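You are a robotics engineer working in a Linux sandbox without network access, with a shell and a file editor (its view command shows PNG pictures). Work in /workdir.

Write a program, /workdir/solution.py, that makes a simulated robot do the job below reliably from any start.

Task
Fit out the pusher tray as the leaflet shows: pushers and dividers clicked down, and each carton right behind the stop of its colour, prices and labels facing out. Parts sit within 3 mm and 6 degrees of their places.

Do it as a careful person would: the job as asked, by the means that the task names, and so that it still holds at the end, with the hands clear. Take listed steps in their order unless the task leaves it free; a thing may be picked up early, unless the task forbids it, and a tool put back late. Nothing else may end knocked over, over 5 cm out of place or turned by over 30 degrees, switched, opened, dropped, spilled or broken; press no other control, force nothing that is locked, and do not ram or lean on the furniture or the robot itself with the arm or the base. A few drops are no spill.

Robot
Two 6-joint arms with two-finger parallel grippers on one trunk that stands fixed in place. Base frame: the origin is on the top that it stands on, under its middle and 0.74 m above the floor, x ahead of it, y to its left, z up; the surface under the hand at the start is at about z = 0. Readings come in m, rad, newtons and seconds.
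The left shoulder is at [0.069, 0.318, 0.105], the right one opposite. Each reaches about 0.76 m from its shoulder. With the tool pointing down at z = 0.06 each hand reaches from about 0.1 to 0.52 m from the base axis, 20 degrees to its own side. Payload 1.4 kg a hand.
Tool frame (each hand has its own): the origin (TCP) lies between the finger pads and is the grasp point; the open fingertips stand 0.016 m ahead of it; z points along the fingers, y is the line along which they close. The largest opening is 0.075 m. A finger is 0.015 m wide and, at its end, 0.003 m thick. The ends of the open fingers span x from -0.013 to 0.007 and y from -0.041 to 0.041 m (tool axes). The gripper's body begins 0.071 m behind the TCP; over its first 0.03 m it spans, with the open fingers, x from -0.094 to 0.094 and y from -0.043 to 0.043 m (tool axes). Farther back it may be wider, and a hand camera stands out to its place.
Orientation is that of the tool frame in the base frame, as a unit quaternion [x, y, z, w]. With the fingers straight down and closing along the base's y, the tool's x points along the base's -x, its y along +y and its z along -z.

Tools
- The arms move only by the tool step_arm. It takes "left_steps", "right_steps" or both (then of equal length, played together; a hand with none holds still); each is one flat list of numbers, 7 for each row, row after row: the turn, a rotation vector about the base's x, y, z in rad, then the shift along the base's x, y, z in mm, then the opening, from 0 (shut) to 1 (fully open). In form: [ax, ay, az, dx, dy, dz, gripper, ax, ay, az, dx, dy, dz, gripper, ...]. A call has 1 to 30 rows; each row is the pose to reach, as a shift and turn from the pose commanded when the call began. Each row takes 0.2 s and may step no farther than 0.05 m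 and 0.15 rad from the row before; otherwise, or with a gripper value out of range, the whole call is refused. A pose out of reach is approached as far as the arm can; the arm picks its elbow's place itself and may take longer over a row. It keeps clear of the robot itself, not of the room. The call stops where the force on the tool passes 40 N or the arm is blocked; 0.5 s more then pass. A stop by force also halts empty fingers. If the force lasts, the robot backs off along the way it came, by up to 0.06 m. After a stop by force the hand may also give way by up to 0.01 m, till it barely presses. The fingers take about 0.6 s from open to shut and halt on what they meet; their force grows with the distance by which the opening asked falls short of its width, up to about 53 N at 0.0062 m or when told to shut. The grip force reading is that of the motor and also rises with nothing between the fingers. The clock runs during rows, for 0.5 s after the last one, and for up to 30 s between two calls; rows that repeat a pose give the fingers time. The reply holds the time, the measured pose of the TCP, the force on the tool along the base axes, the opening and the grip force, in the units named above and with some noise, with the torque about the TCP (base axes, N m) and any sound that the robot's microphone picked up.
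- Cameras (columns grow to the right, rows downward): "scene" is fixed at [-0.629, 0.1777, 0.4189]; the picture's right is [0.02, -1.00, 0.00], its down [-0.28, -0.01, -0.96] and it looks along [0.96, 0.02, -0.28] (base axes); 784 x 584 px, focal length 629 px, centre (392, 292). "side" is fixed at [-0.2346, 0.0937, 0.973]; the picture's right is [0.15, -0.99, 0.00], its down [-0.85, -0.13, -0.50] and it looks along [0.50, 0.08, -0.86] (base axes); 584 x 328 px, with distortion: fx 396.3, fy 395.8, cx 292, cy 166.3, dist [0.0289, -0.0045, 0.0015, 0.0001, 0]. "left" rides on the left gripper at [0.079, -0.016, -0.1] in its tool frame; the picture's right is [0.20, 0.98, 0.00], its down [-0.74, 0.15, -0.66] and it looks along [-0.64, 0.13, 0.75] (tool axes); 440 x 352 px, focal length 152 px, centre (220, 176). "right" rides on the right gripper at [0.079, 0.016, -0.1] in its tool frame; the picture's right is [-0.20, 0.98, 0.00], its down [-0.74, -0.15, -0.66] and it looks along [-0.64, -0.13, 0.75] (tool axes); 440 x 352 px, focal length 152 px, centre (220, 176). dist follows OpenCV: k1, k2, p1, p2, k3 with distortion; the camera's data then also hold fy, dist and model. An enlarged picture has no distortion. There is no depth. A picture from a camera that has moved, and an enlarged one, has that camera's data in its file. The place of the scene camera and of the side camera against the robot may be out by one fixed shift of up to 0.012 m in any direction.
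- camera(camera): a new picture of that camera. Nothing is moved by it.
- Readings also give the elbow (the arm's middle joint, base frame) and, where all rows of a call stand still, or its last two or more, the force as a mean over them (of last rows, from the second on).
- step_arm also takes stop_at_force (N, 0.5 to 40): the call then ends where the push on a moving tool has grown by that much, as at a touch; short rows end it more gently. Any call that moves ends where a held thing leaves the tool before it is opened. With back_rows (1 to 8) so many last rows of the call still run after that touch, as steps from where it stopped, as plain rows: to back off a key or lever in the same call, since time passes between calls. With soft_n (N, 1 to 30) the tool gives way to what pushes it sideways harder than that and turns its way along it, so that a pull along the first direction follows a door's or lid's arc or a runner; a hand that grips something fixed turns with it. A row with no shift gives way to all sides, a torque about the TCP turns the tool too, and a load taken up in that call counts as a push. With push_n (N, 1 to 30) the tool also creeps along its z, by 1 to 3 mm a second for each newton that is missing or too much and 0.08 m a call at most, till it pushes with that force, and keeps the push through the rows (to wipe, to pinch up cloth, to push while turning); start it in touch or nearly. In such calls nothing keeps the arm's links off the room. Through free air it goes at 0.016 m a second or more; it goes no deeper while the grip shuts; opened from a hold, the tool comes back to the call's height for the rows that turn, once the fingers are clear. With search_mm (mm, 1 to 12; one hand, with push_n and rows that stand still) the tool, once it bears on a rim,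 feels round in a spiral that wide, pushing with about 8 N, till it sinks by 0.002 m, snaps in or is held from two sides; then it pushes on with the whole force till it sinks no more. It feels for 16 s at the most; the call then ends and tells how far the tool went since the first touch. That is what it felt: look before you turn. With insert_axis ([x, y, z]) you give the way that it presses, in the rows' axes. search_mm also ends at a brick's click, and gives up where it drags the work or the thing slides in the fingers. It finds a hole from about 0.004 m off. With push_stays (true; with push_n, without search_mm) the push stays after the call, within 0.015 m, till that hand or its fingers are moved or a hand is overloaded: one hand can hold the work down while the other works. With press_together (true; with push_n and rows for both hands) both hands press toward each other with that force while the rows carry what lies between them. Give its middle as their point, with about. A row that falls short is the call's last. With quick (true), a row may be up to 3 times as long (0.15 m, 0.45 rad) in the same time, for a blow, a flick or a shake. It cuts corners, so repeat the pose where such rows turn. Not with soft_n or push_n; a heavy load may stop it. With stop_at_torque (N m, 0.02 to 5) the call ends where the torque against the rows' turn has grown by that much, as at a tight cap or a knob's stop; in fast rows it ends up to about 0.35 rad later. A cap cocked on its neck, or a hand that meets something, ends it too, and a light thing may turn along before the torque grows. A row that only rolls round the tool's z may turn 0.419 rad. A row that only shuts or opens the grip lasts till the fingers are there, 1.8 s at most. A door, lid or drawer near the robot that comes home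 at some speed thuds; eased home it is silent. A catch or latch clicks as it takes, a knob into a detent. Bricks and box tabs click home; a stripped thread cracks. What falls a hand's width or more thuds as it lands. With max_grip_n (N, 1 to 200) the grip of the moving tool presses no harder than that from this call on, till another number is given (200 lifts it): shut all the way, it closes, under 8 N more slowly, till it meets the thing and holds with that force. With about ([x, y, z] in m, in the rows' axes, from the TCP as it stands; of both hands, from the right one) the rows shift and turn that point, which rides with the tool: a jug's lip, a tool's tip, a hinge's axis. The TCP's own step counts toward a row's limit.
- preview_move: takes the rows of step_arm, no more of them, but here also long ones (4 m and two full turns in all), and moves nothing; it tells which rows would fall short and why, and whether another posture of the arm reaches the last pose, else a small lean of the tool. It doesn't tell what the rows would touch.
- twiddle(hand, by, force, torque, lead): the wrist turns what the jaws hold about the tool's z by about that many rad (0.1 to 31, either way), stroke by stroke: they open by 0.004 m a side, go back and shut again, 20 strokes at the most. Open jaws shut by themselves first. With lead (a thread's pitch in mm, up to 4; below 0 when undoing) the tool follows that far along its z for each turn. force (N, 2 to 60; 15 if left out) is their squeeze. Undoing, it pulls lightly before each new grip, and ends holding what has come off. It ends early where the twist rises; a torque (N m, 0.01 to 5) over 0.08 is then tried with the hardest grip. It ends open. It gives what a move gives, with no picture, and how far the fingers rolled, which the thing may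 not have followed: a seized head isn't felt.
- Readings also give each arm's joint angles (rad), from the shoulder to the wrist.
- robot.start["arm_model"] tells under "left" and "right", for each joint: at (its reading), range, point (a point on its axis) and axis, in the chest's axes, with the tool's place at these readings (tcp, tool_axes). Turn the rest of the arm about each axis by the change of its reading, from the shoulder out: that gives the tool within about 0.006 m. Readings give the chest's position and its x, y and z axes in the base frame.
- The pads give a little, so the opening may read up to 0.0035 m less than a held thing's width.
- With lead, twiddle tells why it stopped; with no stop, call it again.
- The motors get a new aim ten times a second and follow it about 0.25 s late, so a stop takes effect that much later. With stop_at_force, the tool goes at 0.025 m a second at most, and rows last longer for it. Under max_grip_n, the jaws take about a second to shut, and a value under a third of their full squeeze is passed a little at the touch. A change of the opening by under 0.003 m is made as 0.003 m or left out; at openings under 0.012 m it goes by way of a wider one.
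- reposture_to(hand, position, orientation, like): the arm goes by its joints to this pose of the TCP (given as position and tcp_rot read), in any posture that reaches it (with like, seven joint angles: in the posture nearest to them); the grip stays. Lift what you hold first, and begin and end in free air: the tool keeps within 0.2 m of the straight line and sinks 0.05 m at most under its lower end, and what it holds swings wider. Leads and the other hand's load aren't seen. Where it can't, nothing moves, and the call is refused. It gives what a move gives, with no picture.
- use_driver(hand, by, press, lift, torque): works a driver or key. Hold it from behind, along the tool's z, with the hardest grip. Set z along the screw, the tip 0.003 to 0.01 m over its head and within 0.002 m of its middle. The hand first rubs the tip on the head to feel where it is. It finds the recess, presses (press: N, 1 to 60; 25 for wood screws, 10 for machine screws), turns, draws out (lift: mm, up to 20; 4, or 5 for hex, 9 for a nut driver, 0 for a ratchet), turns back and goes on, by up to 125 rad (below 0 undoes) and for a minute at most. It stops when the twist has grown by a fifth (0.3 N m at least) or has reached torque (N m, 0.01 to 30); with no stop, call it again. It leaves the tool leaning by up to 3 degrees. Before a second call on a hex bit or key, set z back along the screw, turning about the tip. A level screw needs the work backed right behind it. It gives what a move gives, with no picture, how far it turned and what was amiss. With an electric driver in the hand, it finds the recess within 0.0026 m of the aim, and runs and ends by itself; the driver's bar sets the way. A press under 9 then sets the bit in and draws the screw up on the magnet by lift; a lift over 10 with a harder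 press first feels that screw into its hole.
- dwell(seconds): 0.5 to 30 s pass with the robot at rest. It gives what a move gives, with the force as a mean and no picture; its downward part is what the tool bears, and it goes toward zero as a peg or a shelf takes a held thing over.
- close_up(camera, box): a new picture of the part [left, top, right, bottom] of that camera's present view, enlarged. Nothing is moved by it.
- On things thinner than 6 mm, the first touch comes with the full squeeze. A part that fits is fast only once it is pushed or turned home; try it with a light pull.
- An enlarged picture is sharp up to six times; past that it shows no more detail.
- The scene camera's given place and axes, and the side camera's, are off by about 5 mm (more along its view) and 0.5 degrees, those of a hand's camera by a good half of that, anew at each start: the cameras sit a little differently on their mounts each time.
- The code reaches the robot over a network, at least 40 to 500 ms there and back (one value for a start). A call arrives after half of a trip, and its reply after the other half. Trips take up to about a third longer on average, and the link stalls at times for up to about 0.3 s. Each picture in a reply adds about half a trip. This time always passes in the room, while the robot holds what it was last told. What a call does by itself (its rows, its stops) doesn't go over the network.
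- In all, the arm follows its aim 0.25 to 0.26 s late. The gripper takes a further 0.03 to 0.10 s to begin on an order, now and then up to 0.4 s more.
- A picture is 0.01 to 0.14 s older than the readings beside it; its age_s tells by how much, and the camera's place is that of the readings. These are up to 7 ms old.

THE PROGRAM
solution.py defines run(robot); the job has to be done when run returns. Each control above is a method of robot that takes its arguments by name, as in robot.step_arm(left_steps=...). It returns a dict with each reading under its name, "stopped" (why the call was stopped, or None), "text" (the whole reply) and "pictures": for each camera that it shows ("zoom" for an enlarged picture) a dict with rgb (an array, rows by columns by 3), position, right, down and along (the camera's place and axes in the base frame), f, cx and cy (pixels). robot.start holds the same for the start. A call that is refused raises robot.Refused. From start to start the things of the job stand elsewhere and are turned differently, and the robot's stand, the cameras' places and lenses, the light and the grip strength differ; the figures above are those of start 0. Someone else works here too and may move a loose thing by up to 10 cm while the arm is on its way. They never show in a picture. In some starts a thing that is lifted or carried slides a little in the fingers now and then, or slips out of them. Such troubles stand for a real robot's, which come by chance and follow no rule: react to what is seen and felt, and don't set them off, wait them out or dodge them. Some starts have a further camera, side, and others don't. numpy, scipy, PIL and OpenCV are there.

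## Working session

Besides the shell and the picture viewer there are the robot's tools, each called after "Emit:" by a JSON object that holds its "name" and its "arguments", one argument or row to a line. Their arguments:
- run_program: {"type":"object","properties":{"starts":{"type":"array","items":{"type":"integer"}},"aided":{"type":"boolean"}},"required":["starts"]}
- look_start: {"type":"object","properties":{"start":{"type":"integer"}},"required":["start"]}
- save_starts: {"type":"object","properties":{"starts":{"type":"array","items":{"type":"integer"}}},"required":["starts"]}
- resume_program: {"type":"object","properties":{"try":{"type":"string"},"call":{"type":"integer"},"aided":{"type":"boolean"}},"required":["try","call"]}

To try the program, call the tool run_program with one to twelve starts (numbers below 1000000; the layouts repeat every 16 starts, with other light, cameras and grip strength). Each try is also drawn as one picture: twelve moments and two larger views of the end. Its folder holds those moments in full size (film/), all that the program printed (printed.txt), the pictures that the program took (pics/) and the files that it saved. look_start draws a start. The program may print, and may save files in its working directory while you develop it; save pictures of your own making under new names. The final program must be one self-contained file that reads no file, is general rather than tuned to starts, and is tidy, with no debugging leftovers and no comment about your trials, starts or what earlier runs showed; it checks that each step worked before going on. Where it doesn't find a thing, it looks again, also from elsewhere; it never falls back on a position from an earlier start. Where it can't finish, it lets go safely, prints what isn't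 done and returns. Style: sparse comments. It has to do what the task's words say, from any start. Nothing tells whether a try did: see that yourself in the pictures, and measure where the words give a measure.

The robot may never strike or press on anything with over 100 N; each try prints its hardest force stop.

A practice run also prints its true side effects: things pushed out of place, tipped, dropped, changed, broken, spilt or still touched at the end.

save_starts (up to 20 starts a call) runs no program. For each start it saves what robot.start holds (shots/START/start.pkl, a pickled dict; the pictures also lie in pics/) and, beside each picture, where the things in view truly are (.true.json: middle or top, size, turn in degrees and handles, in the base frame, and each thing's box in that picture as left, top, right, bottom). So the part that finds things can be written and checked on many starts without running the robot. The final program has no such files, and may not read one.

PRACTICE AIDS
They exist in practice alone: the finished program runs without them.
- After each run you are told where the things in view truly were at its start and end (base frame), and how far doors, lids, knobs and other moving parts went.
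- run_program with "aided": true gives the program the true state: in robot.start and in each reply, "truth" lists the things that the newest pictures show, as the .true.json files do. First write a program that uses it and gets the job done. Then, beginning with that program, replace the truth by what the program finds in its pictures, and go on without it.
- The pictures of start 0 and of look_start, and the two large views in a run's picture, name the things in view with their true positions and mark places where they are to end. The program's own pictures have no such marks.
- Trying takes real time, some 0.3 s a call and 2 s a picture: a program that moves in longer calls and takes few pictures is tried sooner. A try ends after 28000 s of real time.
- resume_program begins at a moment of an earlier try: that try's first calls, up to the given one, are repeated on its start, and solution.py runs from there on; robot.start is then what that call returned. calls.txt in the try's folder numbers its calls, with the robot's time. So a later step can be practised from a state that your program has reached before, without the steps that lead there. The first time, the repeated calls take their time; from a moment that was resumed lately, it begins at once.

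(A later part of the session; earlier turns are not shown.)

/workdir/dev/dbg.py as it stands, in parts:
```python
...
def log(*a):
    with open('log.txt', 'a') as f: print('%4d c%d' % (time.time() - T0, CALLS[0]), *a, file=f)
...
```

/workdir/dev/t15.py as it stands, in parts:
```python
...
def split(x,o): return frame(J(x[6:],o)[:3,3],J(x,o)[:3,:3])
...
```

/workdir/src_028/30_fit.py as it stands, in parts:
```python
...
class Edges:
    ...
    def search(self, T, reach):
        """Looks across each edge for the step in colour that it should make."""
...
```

Emit:
{"name": "run_program", "arguments": {
  "starts": [67,73,76,71,74,78,79,70,72],
  "aided": true
}}

```text
start 67: the program ran to its end; ended at 2841 s after 918 calls; force stops 0; side effects: none; picture: runs/028_start67/film.png
truly, at the start (base frame, m): shelf tray middle [0.383, 0.105, 0.013], turned -132.0 degrees; red lane stop middle [0.388, 0.372, 0.034], turned -155.0 degrees; hot spice carton middle [0.079, -0.127, 0.048], turned -107.0 degrees; green lane stop middle [0.529, 0.439, 0.034], turned -155.0 degrees; stew spice carton middle [0.187, 0.146, 0.048], turned -110.0 degrees; blue lane stop middle [0.458, 0.405, 0.034], turned -155.0 degrees; fish spice carton middle [0.089, 0.106, 0.048], turned -164.0 degrees; pusher track middle [0.516, 0.018, 0.017], turned 120.0 degrees; pusher track middle [0.143, -0.071, 0.017], turned -137.0 degrees; pusher track middle [0.293, -0.263, 0.017], turned -115.0 degrees; shelf divider middle [0.544, 0.163, 0.026], turned -135.0 degrees; shelf divider middle [0.56, 0.21, 0.005], turned 43.0 degrees; shelf divider middle [0.656, 0.19, 0.026], turned -136.0 degrees; shelf divider middle [0.661, 0.313, 0.026], turned -146.0 degrees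; pusher paddle middle [0.33, -0.28, 0.033], slid to 0.0002 (shut 0.0, open 0.114); stop holder middle [0.458, 0.405, 0.012], turned -155.0 degrees
truly, at the end (base frame, m): shelf tray middle [0.383, 0.106, 0.013], turned -132.0 degrees; red lane stop middle [0.388, 0.372, 0.034], turned -155.0 degrees; hot spice carton middle [0.079, -0.127, 0.048], turned -107.0 degrees; green lane stop middle [0.529, 0.439, 0.034], turned -155.0 degrees; stew spice carton middle [0.187, 0.146, 0.048], turned -110.0 degrees; blue lane stop middle [0.458, 0.405, 0.034], turned -155.0 degrees; fish spice carton middle [0.089, 0.106, 0.048], turned -164.0 degrees; pusher track middle [0.391, 0.109, 0.029], turned -132.0 degrees; pusher track middle [0.349, 0.061, 0.029], turned -132.0 degrees; pusher track middle [0.428, 0.151, 0.029], turned -132.0 degrees; shelf divider middle [0.326, 0.036, 0.038], turned -132.0 degrees; shelf divider middle [0.602, 0.24, 0.005], turned 43.0 degrees; shelf divider middle [0.371, 0.087, 0.038], turned -131.0 degrees; shelf divider middle [0.411, 0.131, 0.038], turned -132.0 degrees; pusher paddle middle [0.459, 0.123, 0.045], slid to 0.0002 (shut 0.0, open 0.114); stop holder middle [0.458, 0.405, 0.012], turned -155.0 degrees
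truly, parts that move: pusher paddle slides from 0 (shut) to 114 (open) mm: 0.2 at the start, 0.2 to 0.2 on the way, 0.2 at the end
Trying again: the divider does not go in.
Trying again: the divider does not go in.
Trying again: the divider does not go in.
Trying again: the divider does not go in.
Trying again: the left hand did not get hold of the divider.
Trying again: the divider is not where it was.
Trying again: the left hand did not get hold of the divider.
halted

start 73: the program ran to its end; ended at 2004 s after 861 calls; force stops 0; side effects: none; picture: runs/028_start73/film.png
truly, at the start (base frame, m): shelf tray middle [0.395, 0.185, 0.013], turned -141.0 degrees; red lane stop middle [0.372, 0.398, 0.034], turned -139.0 degrees; hot spice carton middle [0.144, -0.127, 0.048], turned -126.0 degrees; green lane stop middle [0.489, 0.5, 0.034], turned -139.0 degrees; stew spice carton middle [0.237, 0.119, 0.048], turned -45.0 degrees; blue lane stop middle [0.43, 0.449, 0.034], turned -139.0 degrees; fish spice carton middle [0.205, 0.02, 0.048], turned 175.0 degrees; pusher track middle [0.343, 0.002, 0.017], turned -122.0 degrees; pusher track middle [0.335, -0.098, 0.017], turned -138.0 degrees; pusher track middle [0.256, -0.196, 0.017], turned 8.0 degrees; shelf divider middle [0.588, 0.208, 0.026], turned -136.0 degrees; shelf divider middle [0.615, 0.233, 0.026], turned -135.0 degrees; shelf divider middle [0.647, 0.277, 0.005], turned -131.0 degrees; shelf divider middle [0.722, 0.311, 0.026], turned -124.0 degrees; pusher paddle middle [0.363, -0.129, 0.033], slid to 0.0002 (shut 0.0, open 0.114); stop holder middle [0.43, 0.449, 0.012], turned -139.0 degrees
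truly, at the end (base frame, m): shelf tray middle [0.395, 0.185, 0.013], turned -141.0 degrees; red lane stop middle [0.39, 0.293, 0.034], turned -140.0 degrees; hot spice carton middle [0.402, 0.28, 0.07], turned -140.0 degrees; green lane stop middle [0.346, 0.257, 0.034], turned -141.0 degrees; stew spice carton middle [0.356, 0.243, 0.07], turned -141.0 degrees; blue lane stop middle [0.296, 0.216, 0.034], turned -141.0 degrees; fish spice carton middle [0.309, 0.203, 0.07], turned -140.0 degrees; pusher track middle [0.354, 0.146, 0.029], turned -141.0 degrees; pusher track middle [0.403, 0.187, 0.029], turned -141.0 degrees; pusher track middle [0.447, 0.222, 0.029], turned -141.0 degrees; shelf divider middle [0.328, 0.125, 0.038], turned -141.0 degrees; shelf divider middle [0.38, 0.168, 0.038], turned -141.0 degrees; shelf divider middle [0.467, 0.239, 0.038], turned -141.0 degrees; shelf divider middle [0.426, 0.206, 0.038], turned -141.0 degrees; stop holder middle [0.432, 0.449, 0.012], turned -139.0 degrees; pusher paddle middle [0.38, 0.114, 0.045], slid to 0.0002 (shut 0.0, open 0.114)
truly, parts that move: pusher paddle slides from 0 (shut) to 114 (open) mm: 0.2 at the start, 0.2 to 0.2 on the way, 0.2 at the end
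All parts are in the tray.

start 76: the program ran to its end; ended at 1664 s after 687 calls; force stops 0; side effects: none; picture: runs/028_start76/film.png
truly, at the start (base frame, m): shelf tray middle [0.41, 0.135, 0.013], turned -131.0 degrees; red lane stop middle [0.378, 0.43, 0.034], turned -158.0 degrees; hot spice carton middle [0.209, -0.043, 0.048], turned -150.0 degrees; green lane stop middle [0.522, 0.489, 0.034], turned -158.0 degrees; stew spice carton middle [0.243, 0.045, 0.048], turned 0.0 degrees; blue lane stop middle [0.45, 0.46, 0.034], turned -158.0 degrees; fish spice carton middle [0.111, 0.084, 0.048], turned -140.0 degrees; pusher track middle [0.238, 0.211, 0.017], turned -40.0 degrees; pusher track middle [0.35, -0.084, 0.017], turned -159.0 degrees; pusher track middle [0.306, -0.215, 0.017], turned 56.0 degrees; shelf divider middle [0.562, 0.214, 0.005], turned -136.0 degrees; shelf divider middle [0.615, 0.233, 0.026], turned -135.0 degrees; shelf divider middle [0.621, 0.299, 0.026], turned -146.0 degrees; shelf divider middle [0.662, 0.415, 0.026], turned -141.0 degrees; pusher paddle middle [0.272, -0.192, 0.033], slid to 0.0002 (shut 0.0, open 0.114); pusher paddle middle [0.365, -0.123, 0.033], slid to 0.0002 (shut 0.0, open 0.114)
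truly, at the end (base frame, m): shelf tray middle [0.41, 0.135, 0.013], turned -131.0 degrees; red lane stop middle [0.378, 0.43, 0.034], turned -158.0 degrees; hot spice carton middle [0.209, -0.043, 0.048], turned -150.0 degrees; green lane stop middle [0.522, 0.489, 0.034], turned -158.0 degrees; stew spice carton middle [0.243, 0.045, 0.048], turned 0.0 degrees; blue lane stop middle [0.45, 0.46, 0.034], turned -158.0 degrees; fish spice carton middle [0.111, 0.084, 0.048], turned -140.0 degrees; pusher track middle [0.376, 0.09, 0.029], turned -131.0 degrees; pusher track middle [0.418, 0.138, 0.029], turned -131.0 degrees; pusher track middle [0.454, 0.181, 0.029], turned -131.0 degrees; shelf divider middle [0.546, 0.195, 0.005], turned -135.0 degrees; shelf divider middle [0.354, 0.064, 0.038], turned -131.0 degrees; shelf divider middle [0.398, 0.116, 0.038], turned -131.0 degrees; shelf divider middle [0.437, 0.161, 0.038], turned -131.0 degrees; stop holder middle [0.45, 0.46, 0.012], turned -158.0 degrees; pusher paddle middle [0.486, 0.154, 0.045], slid to 0.0002 (shut 0.0, open 0.114)
truly, parts that move: pusher paddle slides from 0 (shut) to 114 (open) mm: 0.2 at the start, 0.2 to 0.2 on the way, 0.2 at the end
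Trying again: the pusher is not where it was.
Trying again: the divider does not sit right.
Trying again: the left hand did not get hold of the divider.
Trying again: the left hand did not get hold of the divider.
Trying again: the divider is not where it was.
Trying again: no way was found to fit the next part.
Trying again: no way was found to fit the next part.
halted

start 71: the program ran to its end; ended at 2103 s after 838 calls; force stops 0; side effects: none; picture: runs/028_start71/film.png
truly, at the start (base frame, m): shelf tray middle [0.342, 0.104, 0.013], turned -93.0 degrees; red lane stop middle [0.18, 0.291, 0.034], turned -104.0 degrees; hot spice carton middle [0.239, -0.256, 0.048], turned -114.0 degrees; green lane stop middle [0.217, 0.442, 0.034], turned -104.0 degrees; stew spice carton middle [0.158, 0.014, 0.048], turned -125.0 degrees; blue lane stop middle [0.198, 0.366, 0.034], turned -104.0 degrees; fish spice carton middle [0.227, -0.147, 0.048], turned 7.0 degrees; pusher track middle [0.441, -0.056, 0.017], turned -83.0 degrees; pusher track middle [0.427, -0.143, 0.017], turned -80.0 degrees; pusher track middle [0.36, -0.262, 0.017], turned -50.0 degrees; shelf divider middle [0.363, 0.258, 0.026], turned -89.0 degrees; shelf divider middle [0.39, 0.312, 0.026], turned -91.0 degrees; shelf divider middle [0.479, 0.358, 0.026], turned -84.0 degrees; shelf divider middle [0.409, 0.436, 0.026], turned -77.0 degrees; pusher paddle middle [0.391, -0.236, 0.033], slid to 0.0002 (shut 0.0, open 0.114); pusher paddle middle [0.467, -0.135, 0.033], slid to 0.0002 (shut 0.0, open 0.114)
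truly, at the end (base frame, m): shelf tray middle [0.342, 0.104, 0.013], turned -93.0 degrees; red lane stop middle [0.259, 0.172, 0.034], turned -93.0 degrees; hot spice carton middle [0.276, 0.171, 0.07], turned -93.0 degrees; green lane stop middle [0.256, 0.116, 0.034], turned -93.0 degrees; stew spice carton middle [0.273, 0.116, 0.07], turned -92.0 degrees; blue lane stop middle [0.253, 0.052, 0.034], turned -93.0 degrees; fish spice carton middle [0.271, 0.05, 0.07], turned -93.0 degrees; pusher track middle [0.347, 0.111, 0.029], turned -93.0 degrees; pusher track middle [0.344, 0.048, 0.029], turned -93.0 degrees; pusher track middle [0.35, 0.167, 0.029], turned -93.0 degrees; shelf divider middle [0.351, 0.193, 0.038], turned -93.0 degrees; shelf divider middle [0.348, 0.141, 0.038], turned -93.0 degrees; shelf divider middle [0.345, 0.082, 0.038], turned -93.0 degrees; shelf divider middle [0.342, 0.014, 0.038], turned -93.0 degrees; stop holder middle [0.198, 0.366, 0.012], turned -104.0 degrees; pusher paddle middle [0.391, 0.165, 0.045], slid to 0.0002 (shut 0.0, open 0.114)
truly, parts that move: pusher paddle slides from 0 (shut) to 114 (open) mm: 0.2 at the start, 0.2 to 0.2 on the way, 0.2 at the end
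All parts are in the tray.

start 74: the program ran to its end; ended at 1865 s after 749 calls; force stops 0; side effects: divider is still touched; picture: runs/028_start74/film.png
truly, at the start (base frame, m): shelf tray middle [0.24, 0.121, 0.013], turned -137.0 degrees; red lane stop middle [0.352, 0.313, 0.034], turned -125.0 degrees; hot spice carton middle [-0.111, -0.014, 0.048], turned -123.0 degrees; green lane stop middle [0.441, 0.441, 0.034], turned -125.0 degrees; stew spice carton middle [0.029, 0.14, 0.048], turned 117.0 degrees; blue lane stop middle [0.396, 0.377, 0.034], turned -125.0 degrees; fish spice carton middle [0.01, -0.121, 0.048], turned -138.0 degrees; pusher track middle [0.136, -0.018, 0.017], turned 50.0 degrees; pusher track middle [-0.167, -0.114, 0.017], turned -110.0 degrees; pusher track middle [0.312, -0.018, 0.017], turned 140.0 degrees; shelf divider middle [0.359, 0.196, 0.026], turned -135.0 degrees; shelf divider middle [0.449, 0.211, 0.026], turned -134.0 degrees; shelf divider middle [0.474, 0.233, 0.026], turned -135.0 degrees; shelf divider middle [0.545, 0.305, 0.026], turned -150.0 degrees; stop holder middle [0.396, 0.377, 0.012], turned -125.0 degrees; pusher paddle middle [0.285, -0.049, 0.033], slid to 0.0002 (shut 0.0, open 0.114)
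truly, at the end (base frame, m): shelf tray middle [0.239, 0.123, 0.013], turned -135.0 degrees; red lane stop middle [0.352, 0.313, 0.034], turned -125.0 degrees; hot spice carton middle [-0.111, -0.014, 0.048], turned -123.0 degrees; green lane stop middle [0.441, 0.441, 0.034], turned -125.0 degrees; stew spice carton middle [0.029, 0.14, 0.048], turned 117.0 degrees; blue lane stop middle [0.396, 0.377, 0.034], turned -125.0 degrees; fish spice carton middle [0.01, -0.121, 0.048], turned -138.0 degrees; pusher track middle [0.248, 0.126, 0.029], turned -135.0 degrees; pusher track middle [0.202, 0.081, 0.029], turned -135.0 degrees; pusher track middle [0.288, 0.166, 0.029], turned -135.0 degrees; shelf divider middle [0.306, 0.184, 0.038], turned -136.0 degrees; shelf divider middle [0.227, 0.105, 0.038], turned -135.0 degrees; shelf divider middle [0.181, 0.055, 0.116], turned -135.0 degrees; shelf divider middle [0.269, 0.147, 0.038], turned -135.0 degrees; pusher paddle middle [0.232, 0.052, 0.045], slid to 0.0002 (shut 0.0, open 0.114); pusher paddle middle [0.277, 0.097, 0.045], slid to 0.0002 (shut 0.0, open 0.114)
truly, parts that move: pusher paddle slides from 0 (shut) to 114 (open) mm: 0.2 at the start, 0 to 0.2 on the way, 0.2 at the end
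Trying again: no free way for the right arm.
Trying again: no free way for the right arm.
Trying again: no free way for the right arm.
Trying again: no free way for the right arm.
Trying again: the right arm did not get to the end of its move.
Trying again: the divider does not go in.
Trying again: the divider does not go in.
halted

start 78: the program ran to its end; ended at 3484 s after 1467 calls; force stops 0; side effects: none; picture: runs/028_start78/film.png
truly, at the start (base frame, m): shelf tray middle [0.444, 0.207, 0.013], turned -139.0 degrees; red lane stop middle [0.396, 0.375, 0.034], turned -130.0 degrees; hot spice carton middle [0.06, 0.076, 0.048], turned -131.0 degrees; green lane stop middle [0.497, 0.494, 0.034], turned -130.0 degrees; stew spice carton middle [0.282, 0.143, 0.048], turned -117.0 degrees; blue lane stop middle [0.446, 0.435, 0.034], turned -130.0 degrees; fish spice carton middle [0.233, 0.03, 0.048], turned -123.0 degrees; pusher track middle [0.376, 0.048, 0.017], turned 54.0 degrees; pusher track middle [0.344, -0.04, 0.017], turned -127.0 degrees; pusher track middle [0.231, -0.187, 0.017], turned -95.0 degrees; shelf divider middle [0.618, 0.239, 0.026], turned -132.0 degrees; shelf divider middle [0.642, 0.279, 0.026], turned -136.0 degrees; shelf divider middle [0.619, 0.367, 0.026], turned -133.0 degrees; shelf divider middle [0.767, 0.327, 0.026], turned -104.0 degrees; stop holder middle [0.446, 0.435, 0.012], turned -130.0 degrees; pusher paddle middle [0.272, -0.19, 0.033], slid to 0.0002 (shut 0.0, open 0.114)
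truly, at the end (base frame, m): shelf tray middle [0.444, 0.207, 0.013], turned -139.0 degrees; red lane stop middle [0.436, 0.314, 0.034], turned -139.0 degrees; hot spice carton middle [0.448, 0.3, 0.07], turned -141.0 degrees; green lane stop middle [0.394, 0.277, 0.034], turned -139.0 degrees; stew spice carton middle [0.404, 0.263, 0.07], turned -139.0 degrees; blue lane stop middle [0.345, 0.235, 0.034], turned -139.0 degrees; fish spice carton middle [0.355, 0.22, 0.07], turned -140.0 degrees; pusher track middle [0.495, 0.246, 0.029], turned -139.0 degrees; pusher track middle [0.453, 0.209, 0.029], turned -139.0 degrees; pusher track middle [0.405, 0.167, 0.029], turned -139.0 degrees; shelf divider middle [0.379, 0.145, 0.038], turned -139.0 degrees; shelf divider middle [0.476, 0.229, 0.038], turned -139.0 degrees; shelf divider middle [0.43, 0.189, 0.038], turned -139.0 degrees; shelf divider middle [0.515, 0.263, 0.038], turned -139.0 degrees; pusher paddle middle [0.432, 0.136, 0.045], slid to 0.0002 (shut 0.0, open 0.114); pusher paddle middle [0.48, 0.178, 0.045], slid to 0.0002 (shut 0.0, open 0.114)
truly, parts that move: pusher paddle slides from 0 (shut) to 114 (open) mm: 0.2 at the start, 0.2 to 0.2 on the way, 0.2 at the end
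Trying again: the divider does not go in.
Trying again: the divider does not go in.
Trying again: the green carton does not sit right.
Trying again: the green carton does not sit right.
Trying again: the green stop does not sit right.
Trying again: no way was found to fit the next part.
Trying again: no way was found to fit the next part.
halted

start 79: the program ran to its end; ended at 1970 s after 885 calls; force stops 0; side effects: none; picture: runs/028_start79/film.png
truly, at the start (base frame, m): shelf tray middle [0.226, 0.307, 0.013], turned -93.0 degrees; red lane stop middle [0.163, 0.512, 0.034], turned -91.0 degrees; hot spice carton middle [0.136, 0.023, 0.048], turned -62.0 degrees; green lane stop middle [0.165, 0.668, 0.034], turned -91.0 degrees; stew spice carton middle [0.183, 0.14, 0.048], turned -87.0 degrees; blue lane stop middle [0.164, 0.59, 0.034], turned -91.0 degrees; fish spice carton middle [0.074, 0.133, 0.048], turned -113.0 degrees; pusher track middle [0.362, 0.123, 0.017], turned -93.0 degrees; pusher track middle [0.333, 0.064, 0.017], turned -88.0 degrees; pusher track middle [0.342, -0.094, 0.017], turned -151.0 degrees; shelf divider middle [0.302, 0.451, 0.026], turned -96.0 degrees; shelf divider middle [0.307, 0.51, 0.026], turned -97.0 degrees; shelf divider middle [0.309, 0.564, 0.026], turned -92.0 degrees; shelf divider middle [0.295, 0.654, 0.026], turned -69.0 degrees; leaflet middle [0.532, 0.397, 0.133], turned -94.0 degrees; pusher paddle middle [0.403, 0.121, 0.033], slid to 0.0002 (shut 0.0, open 0.114)
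truly, at the end (base frame, m): shelf tray middle [0.258, 0.306, 0.013], turned -93.0 degrees; red lane stop middle [0.176, 0.374, 0.034], turned -94.0 degrees; hot spice carton middle [0.193, 0.374, 0.07], turned -95.0 degrees; green lane stop middle [0.172, 0.319, 0.034], turned -93.0 degrees; stew spice carton middle [0.189, 0.317, 0.07], turned -93.0 degrees; blue lane stop middle [0.169, 0.255, 0.034], turned -93.0 degrees; fish spice carton middle [0.174, 0.015, 0.015], turned -137.0 degrees; pusher track middle [0.259, 0.25, 0.029], turned -93.0 degrees; pusher track middle [0.263, 0.313, 0.029], turned -93.0 degrees; pusher track middle [0.266, 0.369, 0.029], turned -93.0 degrees; shelf divider middle [0.257, 0.216, 0.038], turned -93.0 degrees; shelf divider middle [0.267, 0.395, 0.038], turned -93.0 degrees; shelf divider middle [0.264, 0.343, 0.038], turned -93.0 degrees; shelf divider middle [0.261, 0.284, 0.038], turned -93.0 degrees; pusher paddle middle [0.3, 0.247, 0.045], slid to 0.0002 (shut 0.0, open 0.114); pusher paddle middle [0.304, 0.311, 0.045], slid to 0.0002 (shut 0.0, open 0.114)
truly, parts that move: pusher paddle slides from 0 (shut) to 114 (open) mm: 0.2 at the start, 0.2 to 0.2 on the way, 0.2 at the end
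solution.py:2484: RuntimeWarning: invalid value encountered in arccos
  return ' '.join('%s[%s w%.0f t%.0f]%s'%(a.side[0],','.join('%.0f'%v for v in g.G[:3,3]*1e3),g.width*1e3,np.arccos(-g.G[2,2])/DEG,h if isinstance(h,str) else '') for a,g,X,h in steps)
Trying again: the left arm did not get to the end of its move.
Trying again: the left arm did not get to the end of its move.
Trying again: the left arm did not get to the end of its move.
Trying again: the left arm did not get to the end of its move.
Trying again: the left arm did not get to the end of its move.
Trying again: the blue carton is not where it was.
Trying again: the left arm did not get to the end of its move.
halted

start 70: the program ran to its end; ended at 2896 s after 1056 calls; force stops 0; side effects: none; picture: runs/028_start70/film.png
truly, at the start (base frame, m): shelf tray middle [0.387, 0.143, 0.013], turned -130.0 degrees; red lane stop middle [0.453, 0.352, 0.034], turned -115.0 degrees; hot spice carton middle [0.105, 0.051, 0.048], turned -167.0 degrees; green lane stop middle [0.521, 0.493, 0.034], turned -115.0 degrees; stew spice carton middle [0.215, 0.22, 0.048], turned -116.0 degrees; blue lane stop middle [0.487, 0.423, 0.034], turned -115.0 degrees; fish spice carton middle [0.144, 0.12, 0.048], turned -148.0 degrees; pusher track middle [0.511, 0.028, 0.017], turned 127.0 degrees; pusher track middle [0.184, -0.056, 0.017], turned -164.0 degrees; pusher track middle [0.274, 0.018, 0.017], turned -143.0 degrees; shelf divider middle [0.554, 0.207, 0.026], turned -148.0 degrees; shelf divider middle [0.621, 0.249, 0.026], turned -136.0 degrees; shelf divider middle [0.63, 0.291, 0.026], turned -134.0 degrees; shelf divider middle [0.693, 0.359, 0.026], turned -110.0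 degrees; stop holder middle [0.487, 0.423, 0.012], turned -115.0 degrees; pusher paddle middle [0.196, -0.096, 0.033], slid to 0.0002 (shut 0.0, open 0.114)
truly, at the end (base frame, m): shelf tray middle [0.387, 0.144, 0.013], turned -130.0 degrees; red lane stop middle [0.362, 0.248, 0.034], turned -130.0 degrees; hot spice carton middle [0.377, 0.236, 0.07], turned -131.0 degrees; green lane stop middle [0.326, 0.205, 0.034], turned -130.0 degrees; stew spice carton middle [0.339, 0.194, 0.07], turned -130.0 degrees; blue lane stop middle [0.285, 0.157, 0.034], turned -130.0 degrees; fish spice carton middle [0.298, 0.144, 0.07], turned -129.0 degrees; pusher track middle [0.354, 0.098, 0.029], turned -130.0 degrees; pusher track middle [0.431, 0.19, 0.029], turned -130.0 degrees; pusher track middle [0.395, 0.147, 0.029], turned -130.0 degrees; shelf divider middle [0.448, 0.21, 0.038], turned -130.0 degrees; shelf divider middle [0.414, 0.17, 0.038], turned -130.0 degrees; shelf divider middle [0.332, 0.072, 0.038], turned -130.0 degrees; shelf divider middle [0.376, 0.124, 0.038], turned -130.0 degrees; stop holder middle [0.488, 0.422, 0.012], turned -115.0 degrees; pusher paddle middle [0.463, 0.163, 0.045], slid to 0.0002 (shut 0.0, open 0.114)
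truly, parts that move: pusher paddle slides from 0 (shut) to 114 (open) mm: 0.2 at the start, 0 to 0.2 on the way, 0.2 at the end
Trying again: the left arm did not get to the end of its move.
Trying again: the left arm did not get to the end of its move.
Trying again: the right arm did not get to the end of its move.
Trying again: the right arm did not get to the end of its move.
All parts are in the tray.

start 72: the program ran to its end; ended at 2640 s after 1418 calls; force stops 0; side effects: none; picture: runs/028_start72/film.png
truly, at the start (base frame, m): shelf tray middle [0.273, 0.305, 0.013], turned -90.0 degrees; red lane stop middle [0.197, 0.5, 0.034], turned -59.0 degrees; hot spice carton middle [0.123, -0.055, 0.048], turned -116.0 degrees; green lane stop middle [0.116, 0.634, 0.034], turned -59.0 degrees; stew spice carton middle [0.208, 0.146, 0.048], turned 14.0 degrees; blue lane stop middle [0.157, 0.567, 0.034], turned -59.0 degrees; fish spice carton middle [0.129, 0.075, 0.048], turned -160.0 degrees; pusher track middle [0.359, 0.146, 0.017], turned -85.0 degrees; pusher track middle [0.305, 0.086, 0.017], turned -89.0 degrees; pusher track middle [0.499, -0.05, 0.017], turned 66.0 degrees; shelf divider middle [0.352, 0.451, 0.026], turned -90.0 degrees; shelf divider middle [0.36, 0.507, 0.026], turned -93.0 degrees; shelf divider middle [0.349, 0.546, 0.026], turned -92.0 degrees; shelf divider middle [0.441, 0.618, 0.026], turned -82.0 degrees; stop holder middle [0.157, 0.567, 0.012], turned -59.0 degrees; pusher paddle middle [0.461, -0.033, 0.033], slid to 0.0002 (shut 0.0, open 0.114)
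truly, at the end (base frame, m): shelf tray middle [0.273, 0.305, 0.013], turned -90.0 degrees; red lane stop middle [0.186, 0.369, 0.034], turned -89.0 degrees; hot spice carton middle [0.203, 0.369, 0.07], turned -89.0 degrees; green lane stop middle [0.186, 0.313, 0.034], turned -89.0 degrees; stew spice carton middle [0.204, 0.314, 0.07], turned -89.0 degrees; blue lane stop middle [0.187, 0.249, 0.034], turned -90.0 degrees; fish spice carton middle [0.204, 0.248, 0.07], turned -89.0 degrees; pusher track middle [0.277, 0.249, 0.029], turned -90.0 degrees; pusher track middle [0.277, 0.369, 0.029], turned -90.0 degrees; pusher track middle [0.277, 0.313, 0.029], turned -90.0 degrees; shelf divider middle [0.278, 0.215, 0.038], turned -90.0 degrees; shelf divider middle [0.277, 0.343, 0.038], turned -90.0 degrees; shelf divider middle [0.277, 0.395, 0.038], turned -90.0 degrees; shelf divider middle [0.277, 0.283, 0.038], turned -90.0 degrees; stop holder middle [0.152, 0.565, 0.012], turned -59.0 degrees
truly, parts that move: pusher paddle slides from 0 (shut) to 114 (open) mm: 0.2 at the start, 0.1 to 0.2 on the way, 0.2 at the end
Trying again: the green stop does not sit right.
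Trying again: no way was found to fit the next part.
Trying again: no way was found to fit the next part.
Trying again: no way was found to fit the next part.
Trying again: no way was found to fit the next part.
Not in the tray: green stop, green carton.
```

```bash
cd /workdir; grep -n "seated?\|TROUBLE\|STEP" runs/028_start72/log.txt | tail -22 | cut -c1-200; echo; grep -n "seated?\|TROUBLE\|STEP" runs/028_start78/log.txt | tail -36 | cut -c1-200
```

```text
440:2753 c726    seated? blue stop 0.52 0.52 70 [-0.5 -0.1  0.   0.  -0.2  0.1]
441:2753 c726 STEP green carton [209.3 147.7  -0. ] 0.3 l[-0,0,56 w30 t0] 0
449:2790 c737 STEP green carton held 0.2 l[-3,-0,54 w30 t1] 0
475:2907 c775    seated? green carton 0.55 0.55 125 [-1.   0.2 -0.1 -0.4  0.1  0.2]
477:2911 c776 STEP blue carton [129.9  75.8   0. ] 0.3 l[-0,0,56 w30 t0] 0
485:2954 c788 STEP blue carton held 0.0 l[-2,-1,56 w30 t1] 0
515:3088 c828    seated? blue carton 0.62 0.62 130 [ 0.2 -0.1 -0.3  0.3  0.2  0.1]
517:3093 c829 STEP red carton [123.2 -55.6   0. ] 3.1 l[-0,0,56 w30 t0]table l[-0,0,85 w30 t0] 0
524:3141 c842 STEP red carton held 3.1 l[-1,-0,56 w30 t1]table l[-0,0,85 w30 t0] 0
531:3197 c854 STEP red carton [290.4 593.5   0. ] 0.1 l[-0,0,85 w30 t0] 0
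539:3230 c864 STEP red carton held 0.0 l[-0,1,82 w30 t1] 0
569:3341 c903    seated? red carton 0.73 0.73 91 [-0.  -0.6  0.2  0.2 -0.2  0.7]
573:3359 c910    seated? red carton 0.50 0.50 85 [-0.2 -0.7  0.1 -0.1  0.1  0.2]
574:3359 c910    seated? green carton 0.59 0.59 89 [-0.9 -0.4  0.7 -0.1 -0.4  0.7]
575:3359 c910    seated? blue carton 0.66 0.66 93 [ 0.5 -0.3  0.1 -0.2  0.1  0.2]
576:3359 c910    seated? red stop 0.44 0.44 52 [-0.2 -2.4 -0.8  0.3  0.1  0.1]
577:3359 c910    seated? green stop 0.40 0.53 83 [-3.3 -4.9 -1.9  0.8 -0.4 -0. ]
578:3359 c910 TROUBLE the green stop does not sit right
580:3359 c910 TROUBLE no way was found to fit the next part
600:3710 c1091 TROUBLE no way was found to fit the next part
619:4019 c1254 TROUBLE no way was found to fit the next part
638:4309 c1416 TROUBLE no way was found to fit the next part

507:3897 c832 STEP red stop held 0.5 l[14,-0,43 w4 t0] 0
529:4010 c864    seated? red stop 0.58 0.58 84 [-0.1 -0.3 -0.5  0.   0.1  0. ]
533:4031 c873    seated? red stop 0.61 0.61 78 [ 0.1 -0.2 -0.4 -0.1 -0.1  0.1]
534:4031 c873    seated? green stop 0.54 0.54 91 [ 0.2  0.2  0.1 -0.1  0.   0.3]
535:4031 c873    seated? blue stop 0.63 0.63 106 [ 0.6  0.1 -0.3  0.   0.  -0.2]
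536:4031 c873 STEP blue carton [235.1  30.6   0. ] 0.3 l[-0,0,56 w30 t0] 0
545:4068 c884 STEP blue carton held 0.0 l[2,0,57 w30 t1] 0
575:4188 c924    seated? blue carton 0.70 0.70 138 [ 1.8  0.2 -0.5 -0.2 -0.  -0.5]
577:4190 c925 STEP green carton [174.8 170.4   0. ] 0.4 l[2,0,85 w30 t15] 0
585:4228 c937 STEP green carton held 0.2 l[4,0,84 w30 t15] 0
611:4370 c979    seated? green carton 0.63 0.63 134 [ 2.5  1.2 -0.1 -0.2 -0.2 -0.9]
613:4374 c979 STEP red carton [62.5 76.8  0. ] 3.6 l[-4,0,55 w30 t30]table l[2,0,85 w30 t15] 0
622:4430 c993 STEP red carton held 3.5 l[-3,1,56 w30 t31]table l[2,0,85 w30 t15] 0
627:4472 c1004 STEP red carton [263.5 286.1   0. ] 0.4 l[2,0,85 w30 t15] 0
637:4509 c1015 STEP red carton held 0.2 l[4,0,84 w30 t15] 0
685:4731 c1081    seated? red carton 0.66 0.66 117 [ 1.1  0.   0.3 -0.4 -0.1 -1. ]
689:4753 c1089    seated? red carton 0.71 0.71 114 [ 0.4  1.1 -0.1 -0.4  0.3 -0.7]
690:4753 c1089    seated? green carton 0.62 0.62 110 [ 2.7  2.2 -0.2 -0.7 -0.2 -1.1]
691:4753 c1089 TROUBLE the green carton does not sit right
693:4753 c1089 STEP green carton [406.8 263.2  22.1] 0.5 l[2,0,85 w30 t15] 0
701:4787 c1099 STEP green carton held 0.2 l[5,1,85 w30 t16] 0
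755:5128 c1177    seated? green carton 0.65 0.65 127 [ 1.5  0.4 -0.4 -0.1  0.5 -0.2]
759:5149 c1185    seated? red carton 0.69 0.69 98 [ 0.3  1.4 -0.2 -0.3  0.3 -0.7]
760:5150 c1185    seated? green carton 0.59 0.59 117 [ 2.6  1.5 -0.1 -0.5 -0.  -0.4]
761:5150 c1185 TROUBLE the green carton does not sit right
763:5150 c1185 STEP green carton [406.7 263.5  22.2] 0.5 l[2,0,85 w30 t15] 0
771:5192 c1196 STEP green carton held 0.2 l[5,1,83 w30 t15] 0
824:5476 c1269    seated? green carton 0.67 0.67 124 [-0.6 -1.1 -1.   0.3  0.9 -0.4]
828:5496 c1277    seated? red carton 0.71 0.71 86 [ 0.4  1.  -0.2 -0.4 -0.  -0.9]
829:5496 c1277    seated? green carton 0.59 0.59 98 [ 0.7 -0.   0.4 -0.3  0.5  0.1]
830:5496 c1277    seated? blue carton 0.57 0.57 119 [1.8 0.4 0.5 0.  0.1 0.1]
831:5496 c1277    seated? red stop 0.57 0.57 70 [ 0.4 -0.4  0.3 -0.   0.   0.2]
832:5496 c1277    seated? green stop 0.25 0.36 67 [ 0.9 -3.1 -2.6  1.3 -0.3  0.1]
833:5496 c1277 TROUBLE the green stop does not sit right
844:5579 c1321 TROUBLE no way was found to fit the next part
864:5861 c1467 TROUBLE no way was found to fit the next part
```

```bash
cd /workdir; for s in 79 70 74; do echo == $s; grep -n -B4 "TROUBLE" runs/028_start$s/log.txt | grep -v CK | cut -c1-260 | tail -42; done
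```

```text
== 79
480-3104 c753    tray right 0.75 212 [ 0.1  0.3  1.  -0.7  0.2 -0.2]
481-3104 c753    grip 0.63 162 [-1.2  0.3  0.1  0.7 -0.1  0.1] gap 29.1
482-3104 c753    facing True 10.2
483-3108 c754    reply left [-2.8  0.6 -3.6] None  left hand out of reach, approached as far as the arm can: row 5 (row 5: the arm would meet the other arm; short by 0.004 m and 0.035 rad)
484:3108 c754 TROUBLE the left arm did not get to the end of its move
486-3112 c756    reply left [-0.7 -0.6 -3.5] None  left hand out of reach, approached as far as the arm can: row 1 (row 1: joint 4 at its end (1 is at the shoulder); short by 0.009 m and 0.017 rad)
487:3112 c756 TROUBLE the left arm did not get to the end of its move
--
491-3152 c768    tray right 0.74 199 [ 0.2  0.4  1.8 -0.6  0.3 -0.2]
492-3152 c768    grip 0.61 178 [ 0.5 -0.1 -0.7  0.1 -0.  -0.3] gap 29.1
493-3152 c768    facing True 9.0
494-3155 c769    reply left [-2.4 -0.1 -3.2] None  left hand out of reach, approached as far as the arm can: row 5 (row 5: the arm would meet the other arm; short by 0.004 m and 0.052 rad)
495:3155 c769 TROUBLE the left arm did not get to the end of its move
497-3160 c771    reply left [ 0.6 -0.5 -3. ] None  left hand out of reach, approached as far as the arm can: row 7 (row 7: joint 4 at its end (1 is at the shoulder); short by 0.018 m and 0.07 rad)
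498:3160 c771 TROUBLE the left arm did not get to the end of its move
500-3168 c773 STEP blue carton held 3.3 l[7,1,86 w30 t2]table l[-0,0,56 w30 t0] 0
501-3195 c777    reply left [-0.9  0.4 -0.4] stopped in row 13 (left hand): the held thing left the tool; the commanded pose is now the measured one  
502:3195 c777 TROUBLE the left arm did not get to the end of its move
--
521-3370 c832    creep [-0.5 -1.1 -0.6] [ 0.3 -0.1 -0.1] [-0.6 -1.4 -0.3]
523-3385 c837 STEP blue carton [187.4  -8.4  -0. ] 0.3 l[-0,0,56 w30 t0] 0
524-3401 c843    confirm blue carton 0.13 124 [-2.7  0.9  0.4 -0.2 -0.1 -3.1]
525:3401 c843 TROUBLE the blue carton is not where it was
--
533-3495 c882    settle 0 [ 2.5 -0.3  0.1 -0.1  0.5 -0.1] 2.2
534-3495 c882    creep [-1.6  1.4 -1.4] [-0.1  0.5 -0.1] [ 0.3 -0.5 -0.5]
535-3498 c883    shut gap 58.5 [ 0.6  0.  -0.5]
536-3508 c885    reply left [ 0.4  0.  -1.6] stopped in row 8 (left hand): the held thing left the tool; the commanded pose is now the measured one  
537:3508 c885 TROUBLE the left arm did not get to the end of its move
== 70
173-1393 c337    grip 0.64 195 [-1.4  0.8  0.4  0.4  0.7 -0.2] gap 26.9
175-1394 c337 STEP pusher held 4.0 l[-1,70,22 w25 t31]table l[0,63,28 w25 t15] 0
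176-1415 c339    reply left [0.4 0.2 1.1] None  left hand out of reach, approached as far as the arm can: row 7 (row 7: joint 4 at its end (1 is at the shoulder); short by 0.013 m and 0.122 rad)
177:1415 c339 TROUBLE the left arm did not get to the end of its move
--
607-4334 c928    settle 0 [-1.1  0.  -2.9 -0.9  0.2 -0. ] 1.6
608-4340 c929    creep [-0.5  0.7 -0.5] [-0.6  0.1 -0. ] [-0.5  1.7  0. ]
609-4344 c930    shut gap 29.3 [-0.3  0.5  0.6]
610-4355 c932    reply left [ 1.  -0.3 -1.3] stopped in row 11 (left hand): the held thing left the tool; the commanded pose is now the measured one  
611:4355 c932 TROUBLE the left arm did not get to the end of its move
613-4371 c939    reply right [ 0.7  0.3 -1.7] None  right hand out of reach, approached as far as the arm can: row 18 (row 18: joint 4 at its end (1 is at the shoulder); short by 0.004 m and 0.052 rad)
614:4371 c939 TROUBLE the right arm did not get to the end of its move
616-4385 c944    reply right [ 0.8  1.1 -2.4] None  right hand out of reach, approached as far as the arm can: row 20 (row 20: the arm can't take that pose from this posture; short by 0.005 m and 0.087 rad)
617:4385 c944 TROUBLE the right arm did not get to the end of its move
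== 74
90- 629 c239    shut gap 25.1 [ 0.   0.  -0.1]
91- 649 c243    grip 0.58 59 [ 0.2 -1.5 -0.1 -0.1  0.5  0.1] gap 25.1
93- 649 c243 STEP pusher held 0.6 r[-1,69,27 w25 t29] 0
94: 656 c243 TROUBLE no free way for the right arm
96- 671 c244 STEP pusher held 0.6 r[-1,69,27 w25 t29] 0
97: 678 c244 TROUBLE no free way for the right arm
99- 697 c245 STEP pusher held 3.1 r[-1,69,27 w25 t29] 0
100: 703 c245 TROUBLE no free way for the right arm
102- 720 c246 STEP pusher held 3.1 r[-1,69,27 w25 t29] 0
103: 727 c246 TROUBLE no free way for the right arm
--
145-1182 c311    settle 0 [-1.1 -0.5 -0.9  0.1  0.1 -0. ] 1.2
146-1188 c312    creep [ 1.2 -1.   0.1] [0.3 0.1 0.3] [ 0.   0.2 -0.6]
147-1191 c313    shut gap 26.7 [ 0.5 -0.5  0.1]
148-1199 c314    reply right [ 0.8  0.5 -1.3] stopped in row 14 (right hand): the held thing left the tool; the commanded pose is now the measured one  
149:1199 c314 TROUBLE the right arm did not get to the end of its move
--
386-3056 c664    settle 0 [ 0.6  0.1 -0.3 -0.  -0.3  0. ] 0.7
387-3059 c667    tray left 0.77 701 [ 1.4 -0.2  1.   0.2 -0.7 -0.1]
388-3059 c667    grip 0.82 113 [-0.6  0.2  0.2 -0.2  0.2 -0. ] gap 2.1
389-3067 c668    lower -0.001 [ 0.3 -1.2  9. ] [ 0.4 -0.5 -0.2] [-0.1  0.3  7.1] set()
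390:3092 c671 TROUBLE the divider does not go in
--
437-3409 c743    tray left 0.76 654 [ 1.2 -1.1  1.1 -0.2 -0.6 -0.1]
438-3409 c743    grip 0.82 107 [-0.1  0.2  0.1 -0.1  0.1 -0.1] gap 2.1
439-3427 c745    settle 1 [-1.  -0.1 -0.4  0.2 -0.1 -0.1] 1.2
440-3435 c746    lower -0.001 [-1.5  0.7  8.9] [0.5 0.1 0. ] [ 2.  -3.5  8.7] set()
441:3457 c749 TROUBLE the divider does not go in
```

```bash
cd /workdir; sed -n '325,392p' runs/028_start74/log.txt | cut -c1-170; grep -c lower runs/02[678]_start*/log.txt
```

```text
2615 c579    bear 13.5 [-0.7 -0.2 -0.7] [ 0.   0.1 -0.   0.1  0.3  0.2] [-1.1 -0.1 10.7] set()
2618 c580    bear 18.0 [-0.8 -0.2 -1.1] [ 0.1  0.3 -0.1  0.1  0.4  0.2] [ 0.3  0.4 14.2] set()
2622 c581    bear 22.5 [-0.9 -0.1 -1.5] [ 0.1  0.4 -0.1  0.1  0.4  0.1] [ 0.2  1.  18.9] set()
2626 c582    bear 27.0 [-2.9  1.  -3.8] [-0.   0.5  0.3  0.1  0.6  0.1] [-1.6 -0.8 24.4] {'snap'}
2637 c585 CK
2637 c585 STEP divider [474.2 235.5   0. ] 0.9 l[0,-27,42 w3 t15] 0
2645 c589    confirm divider 0.68 138 [ 0.3 -0.  -0.2 -0.  -0.2  0.2]
2645 c589    review stop holder 0.00 0 0.0
2645 c589    review red stop 0.00 0 0.0
2645 c589    review green stop 0.00 0 0.0
2645 c589    review blue stop 0.00 0 0.0
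2651 c590    settle 0 [-1.   0.7  0.7  0.1 -0.1  0. ] 1.4
2658 c591    creep [-1.4 -0.2  1.8] [ 0.1 -0.2  0.1] [-1.   0.4  0.9]
2660 c592    shut gap 2.1 [-0.9  0.2 -1. ]
2674 c596    grip 0.66 101 [-3.   1.6 -4.1  0.5  0.1 -0.4] gap 2.1
2674 c596 CK
2674 c596 STEP divider held 0.2 l[-2,-25,48 w3 t15] 0
2686 c601    tray left 0.71 799 [ 0.6  1.2  1.2  0.5 -0.6 -0.1]
2686 c601    grip 0.75 157 [-0.7 -0.5  0.1  0.1  0.   0.3] gap 2.1
2697 c602    settle 0 [ 1.7  1.  -0.3 -0.4  0.4  0.1] 2.5
2699 c605    tray left 0.76 747 [ 0.3  0.4  0.8  0.3 -0.7  0.1]
2699 c605    grip 0.75 153 [ 0.2  0.3 -0.4 -0.1 -0.3 -0. ] gap 2.1
2718 c607    creep [-0.3 -0.9  3.9] [-0.2 -0.   0.1] [ 0.2 -0.7  2. ]
2728 c608    settle 0 [-0.4 -1.  -0.9 -0.  -0.2  0.2] 1.5
2728 c608    creep [-0.6 -0.8  1. ] [-0.  -0.2  0.2] [ 0.8 -0.3 -0.4]
2740 c609    settle 0 [-0.6 -0.9 -0.5  0.2 -0.1 -0.1] 1.2
2742 c612    tray left 0.76 688 [ 1.9  0.3  1.   0.3 -0.7 -0.1]
2742 c612    grip 0.79 133 [ 0.4  0.2 -1.3 -0.   1.2 -0.3] gap 2.1
2775 c615    settle 2 [ 0.5  1.4 -0.2 -0.2  0.3 -0.1] 2.0
2783 c616    lower -0.001 [ 1.9 -4.2  9.4] [ 0.3 -1.  -0. ] [ 1.8 -2.   7.8] set()
2800 c618    settle 0 [ 1.1 -0.7 -0.3 -0.1 -0.1  0. ] 1.4
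2802 c621    tray left 0.76 694 [ 1.2  0.2  0.9  0.2 -0.7  0. ]
2802 c621    grip 0.80 133 [ 0.2 -0.5 -0.5 -0.   2.5  0. ] gap 2.1
2811 c622    settle 0 [-0.5 -0.2 -0.3 -0.2 -0.   0.1] 0.6
2819 c623    lower -0.001 [ 1.5 -3.4  9.2] [ 0.2 -0.9 -0.1] [0.4 0.7 7.3] set()
2836 c625    settle 0 [ 0.7 -0.1  0.4 -0.  -0.1  0.2] 0.8
2838 c628    tray left 0.75 696 [ 1.5  0.4  1.2  0.2 -0.7 -0.1]
2838 c628    grip 0.80 128 [ 0.6 -0.1 -0.2 -0.2  2.3  0.1] gap 2.1
2869 c631    settle 2 [ 1.1  0.3  0.8 -0.1  0.3  0.1] 1.4
2876 c632    lower -0.001 [ 0.1 -0.8  9.1] [-0.  -0.2  0.2] [ 0.4 -1.   7.6] set()
2895 c634    settle 0 [ 0.1 -1.2  1.4  0.   0.2  0.1] 1.6
2897 c637    tray left 0.74 696 [ 1.7  0.4  1.1  0.4 -0.6 -0.1]
2897 c637    grip 0.80 120 [ 0.   0.4 -0.6  0.1  2.2  0. ] gap 2.1
2908 c638    settle 0 [ 0.3 -0.1 -0.7  0.2  0.2 -0.2] 0.8
2916 c639    lower -0.001 [-0.8  0.4  8.3] [ 0.3  0.2 -0.3] [ 0.7 -1.7  8.4] set()
2934 c641    settle 0 [-0.   0.2 -1.1  0.1 -0.  -0.1] 0.6
2936 c644    tray left 0.73 706 [ 0.8  0.4  0.9  0.3 -0.7 -0. ]
2937 c644    grip 0.81 120 [-0.3 -0.1 -0.  -0.   2.4  0. ] gap 2.1
2947 c645    settle 0 [-0.1  0.   1.4 -0.1  0.1 -0.1] 0.7
2953 c646    lower -0.001 [-1.1 -1.3  8.7] [ 0.2 -0.2  0.2] [ 2.7 -1.3  7.6] set()
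2970 c648    settle 0 [-1.1 -0.9 -0.9 -0.  -0.2  0.1] 1.7
2972 c651    tray left 0.75 705 [ 0.8  0.3  0.9  0.3 -0.7 -0. ]
2972 c651    grip 0.80 116 [-0.4 -0.2  0.2 -0.1  2.4 -0.1] gap 2.1
2991 c653    settle 1 [ 0.7 -0.  -2.  -0.1 -0.1  0.1] 1.2
2999 c654    lower -0.001 [-0.7  0.5  6.3] [ 0.2  0.1 -0. ] [ 0.2 -0.8  4.5] set()
3004 c655    lower -0.005 [-1.6 -0.1  6. ] [ 0.1 -0.   0.2] [ 0.5 -1.   8.2] set()
3023 c657    settle 0 [ 0.5  0.1  0.8 -0.2  0.2 -0.1] 0.9
3025 c660    tray left 0.76 688 [ 1.   0.1  1.   0.2 -0.7 -0. ]
3025 c660    grip 0.82 117 [-0.1  0.2  0.   0.1  0.5 -0.1] gap 2.1
3034 c661    lower -0.001 [ 0.5 -0.3  6.2] [ 0.  -0.4  0. ] [-0.8  1.   5.4] set()
3038 c662    lower -0.005 [ 0.5 -0.3  6. ] [ 0.  -0.4 -0.1] [-0.2 -0.5  9. ] set()
3056 c664    settle 0 [ 0.6  0.1 -0.3 -0.  -0.3  0. ] 0.7
3059 c667    tray left 0.77 701 [ 1.4 -0.2  1.   0.2 -0.7 -0.1]
3059 c667    grip 0.82 113 [-0.6  0.2  0.2 -0.2  0.2 -0. ] gap 2.1
3067 c668    lower -0.001 [ 0.3 -1.2  9. ] [ 0.4 -0.5 -0.2] [-0.1  0.3  7.1] set()
3092 c671 TROUBLE the divider does not go in
3092 c671 CK
3096 c673 STEP divider held 0.0 l[-2,-25,51 w3 t1] 0
runs/026_start37/log.txt:2
runs/026_start41/log.txt:10
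runs/026_start47/log.txt:8
runs/026_start48/log.txt:20
runs/026_start52/log.txt:11
runs/027_start49/log.txt:5
runs/027_start50/log.txt:43
runs/027_start51/log.txt:56
runs/027_start53/log.txt:1
runs/027_start54/log.txt:4
runs/027_start55/log.txt:11
runs/027_start56/log.txt:11
runs/027_start58/log.txt:1
runs/027_start63/log.txt:19
runs/028_start67/log.txt:58
runs/028_start70/log.txt:39
runs/028_start71/log.txt:13
runs/028_start72/log.txt:13
runs/028_start73/log.txt:14
runs/028_start74/log.txt:38
runs/028_start76/log.txt:21
runs/028_start78/log.txt:34
runs/028_start79/log.txt:17
```

```bash
cd /workdir; python3 - <<'E'
import glob,re
for f in sorted(glob.glob('runs/02[678]_start*/log.txt')):
    out=[];cur=None
    for l in open(f):
        if 'STEP' in l:
            cur=None
            if ' held ' in l and not re.search(r'\](table|air)',l) and 'carton' not in l: cur=[l.split('STEP ')[1].split(' held')[0].split()[-1][0],0]; out.append(cur)
        if cur and ' lower ' in l:
            z=float(l.split('[')[1].split(']')[0].split()[2])
            if z>6.5 and '0.006' not in l.split('[')[0] or z>11: cur[1]+=1
    print(f.split('/')[1],' '.join('%s%d'%tuple(c) for c in out))
E
```

```text
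026_start37 p0 p0
026_start41 p0 p0 p0 d0 d0 d0 d0 s0 s0 s0
026_start47 p0 p0 p0 d0 d0 d0 d0 s0
026_start48 p0 p0 p0 d0 d0 d0 d0 s0 s0 s0 s0
026_start52 p0 p0 p0 d0 d0 d0 d1 s0 s0 s0
027_start49 p0 p0 p0 d0 d0
027_start50 p1 p0 p0 d1 d0 d4 d4 d3 s0 s0 s0
027_start51 p0 p0 p0 p8 p8 p8 p8 p8 p8 p8
027_start53 p0 p0 p0 p0 p0 p0 p0 p0
027_start54 p0 p0 p1
027_start55 p0 p0 p0 d0 d0 d0 d0 s0 s0 s0
027_start56 p0 p0 p0 d0 d0 d0 d0 d0 s0 s0 s0
027_start58 p0 p0 p0 p0 p0 p0 p0 p0 p0 p0
027_start63 p0 p0 p0 d0 d3 d0 d0 s0
028_start67 p2 p2 p5 d3 d0 d7 d8 d8 d7 d0
028_start70 p3 p1 p0 d5 d5 d4 d6 s0 s0 s0
028_start71 p0 p0 p0 d0 d0 d0 d0 s0 s0 s0
028_start72 p0 p0 p0 d0 d0 d0 d0 s0 s0 s0
028_start73 p0 p0 p1 d0 d1 d0 d0 s0 s0 s0
028_start74 p0 p0 p0 p0 p0 p0 p0 d0 d0 d0 d6 d2
028_start76 p0 p2 p0 d3 d6 d0 d0
028_start78 p2 p0 p0 d0 d1 d0 d8 d7 d0 s0 s1 s0
028_start79 p0 p0 p0 d0 d0 d0 d0 s0 s0 s0
```

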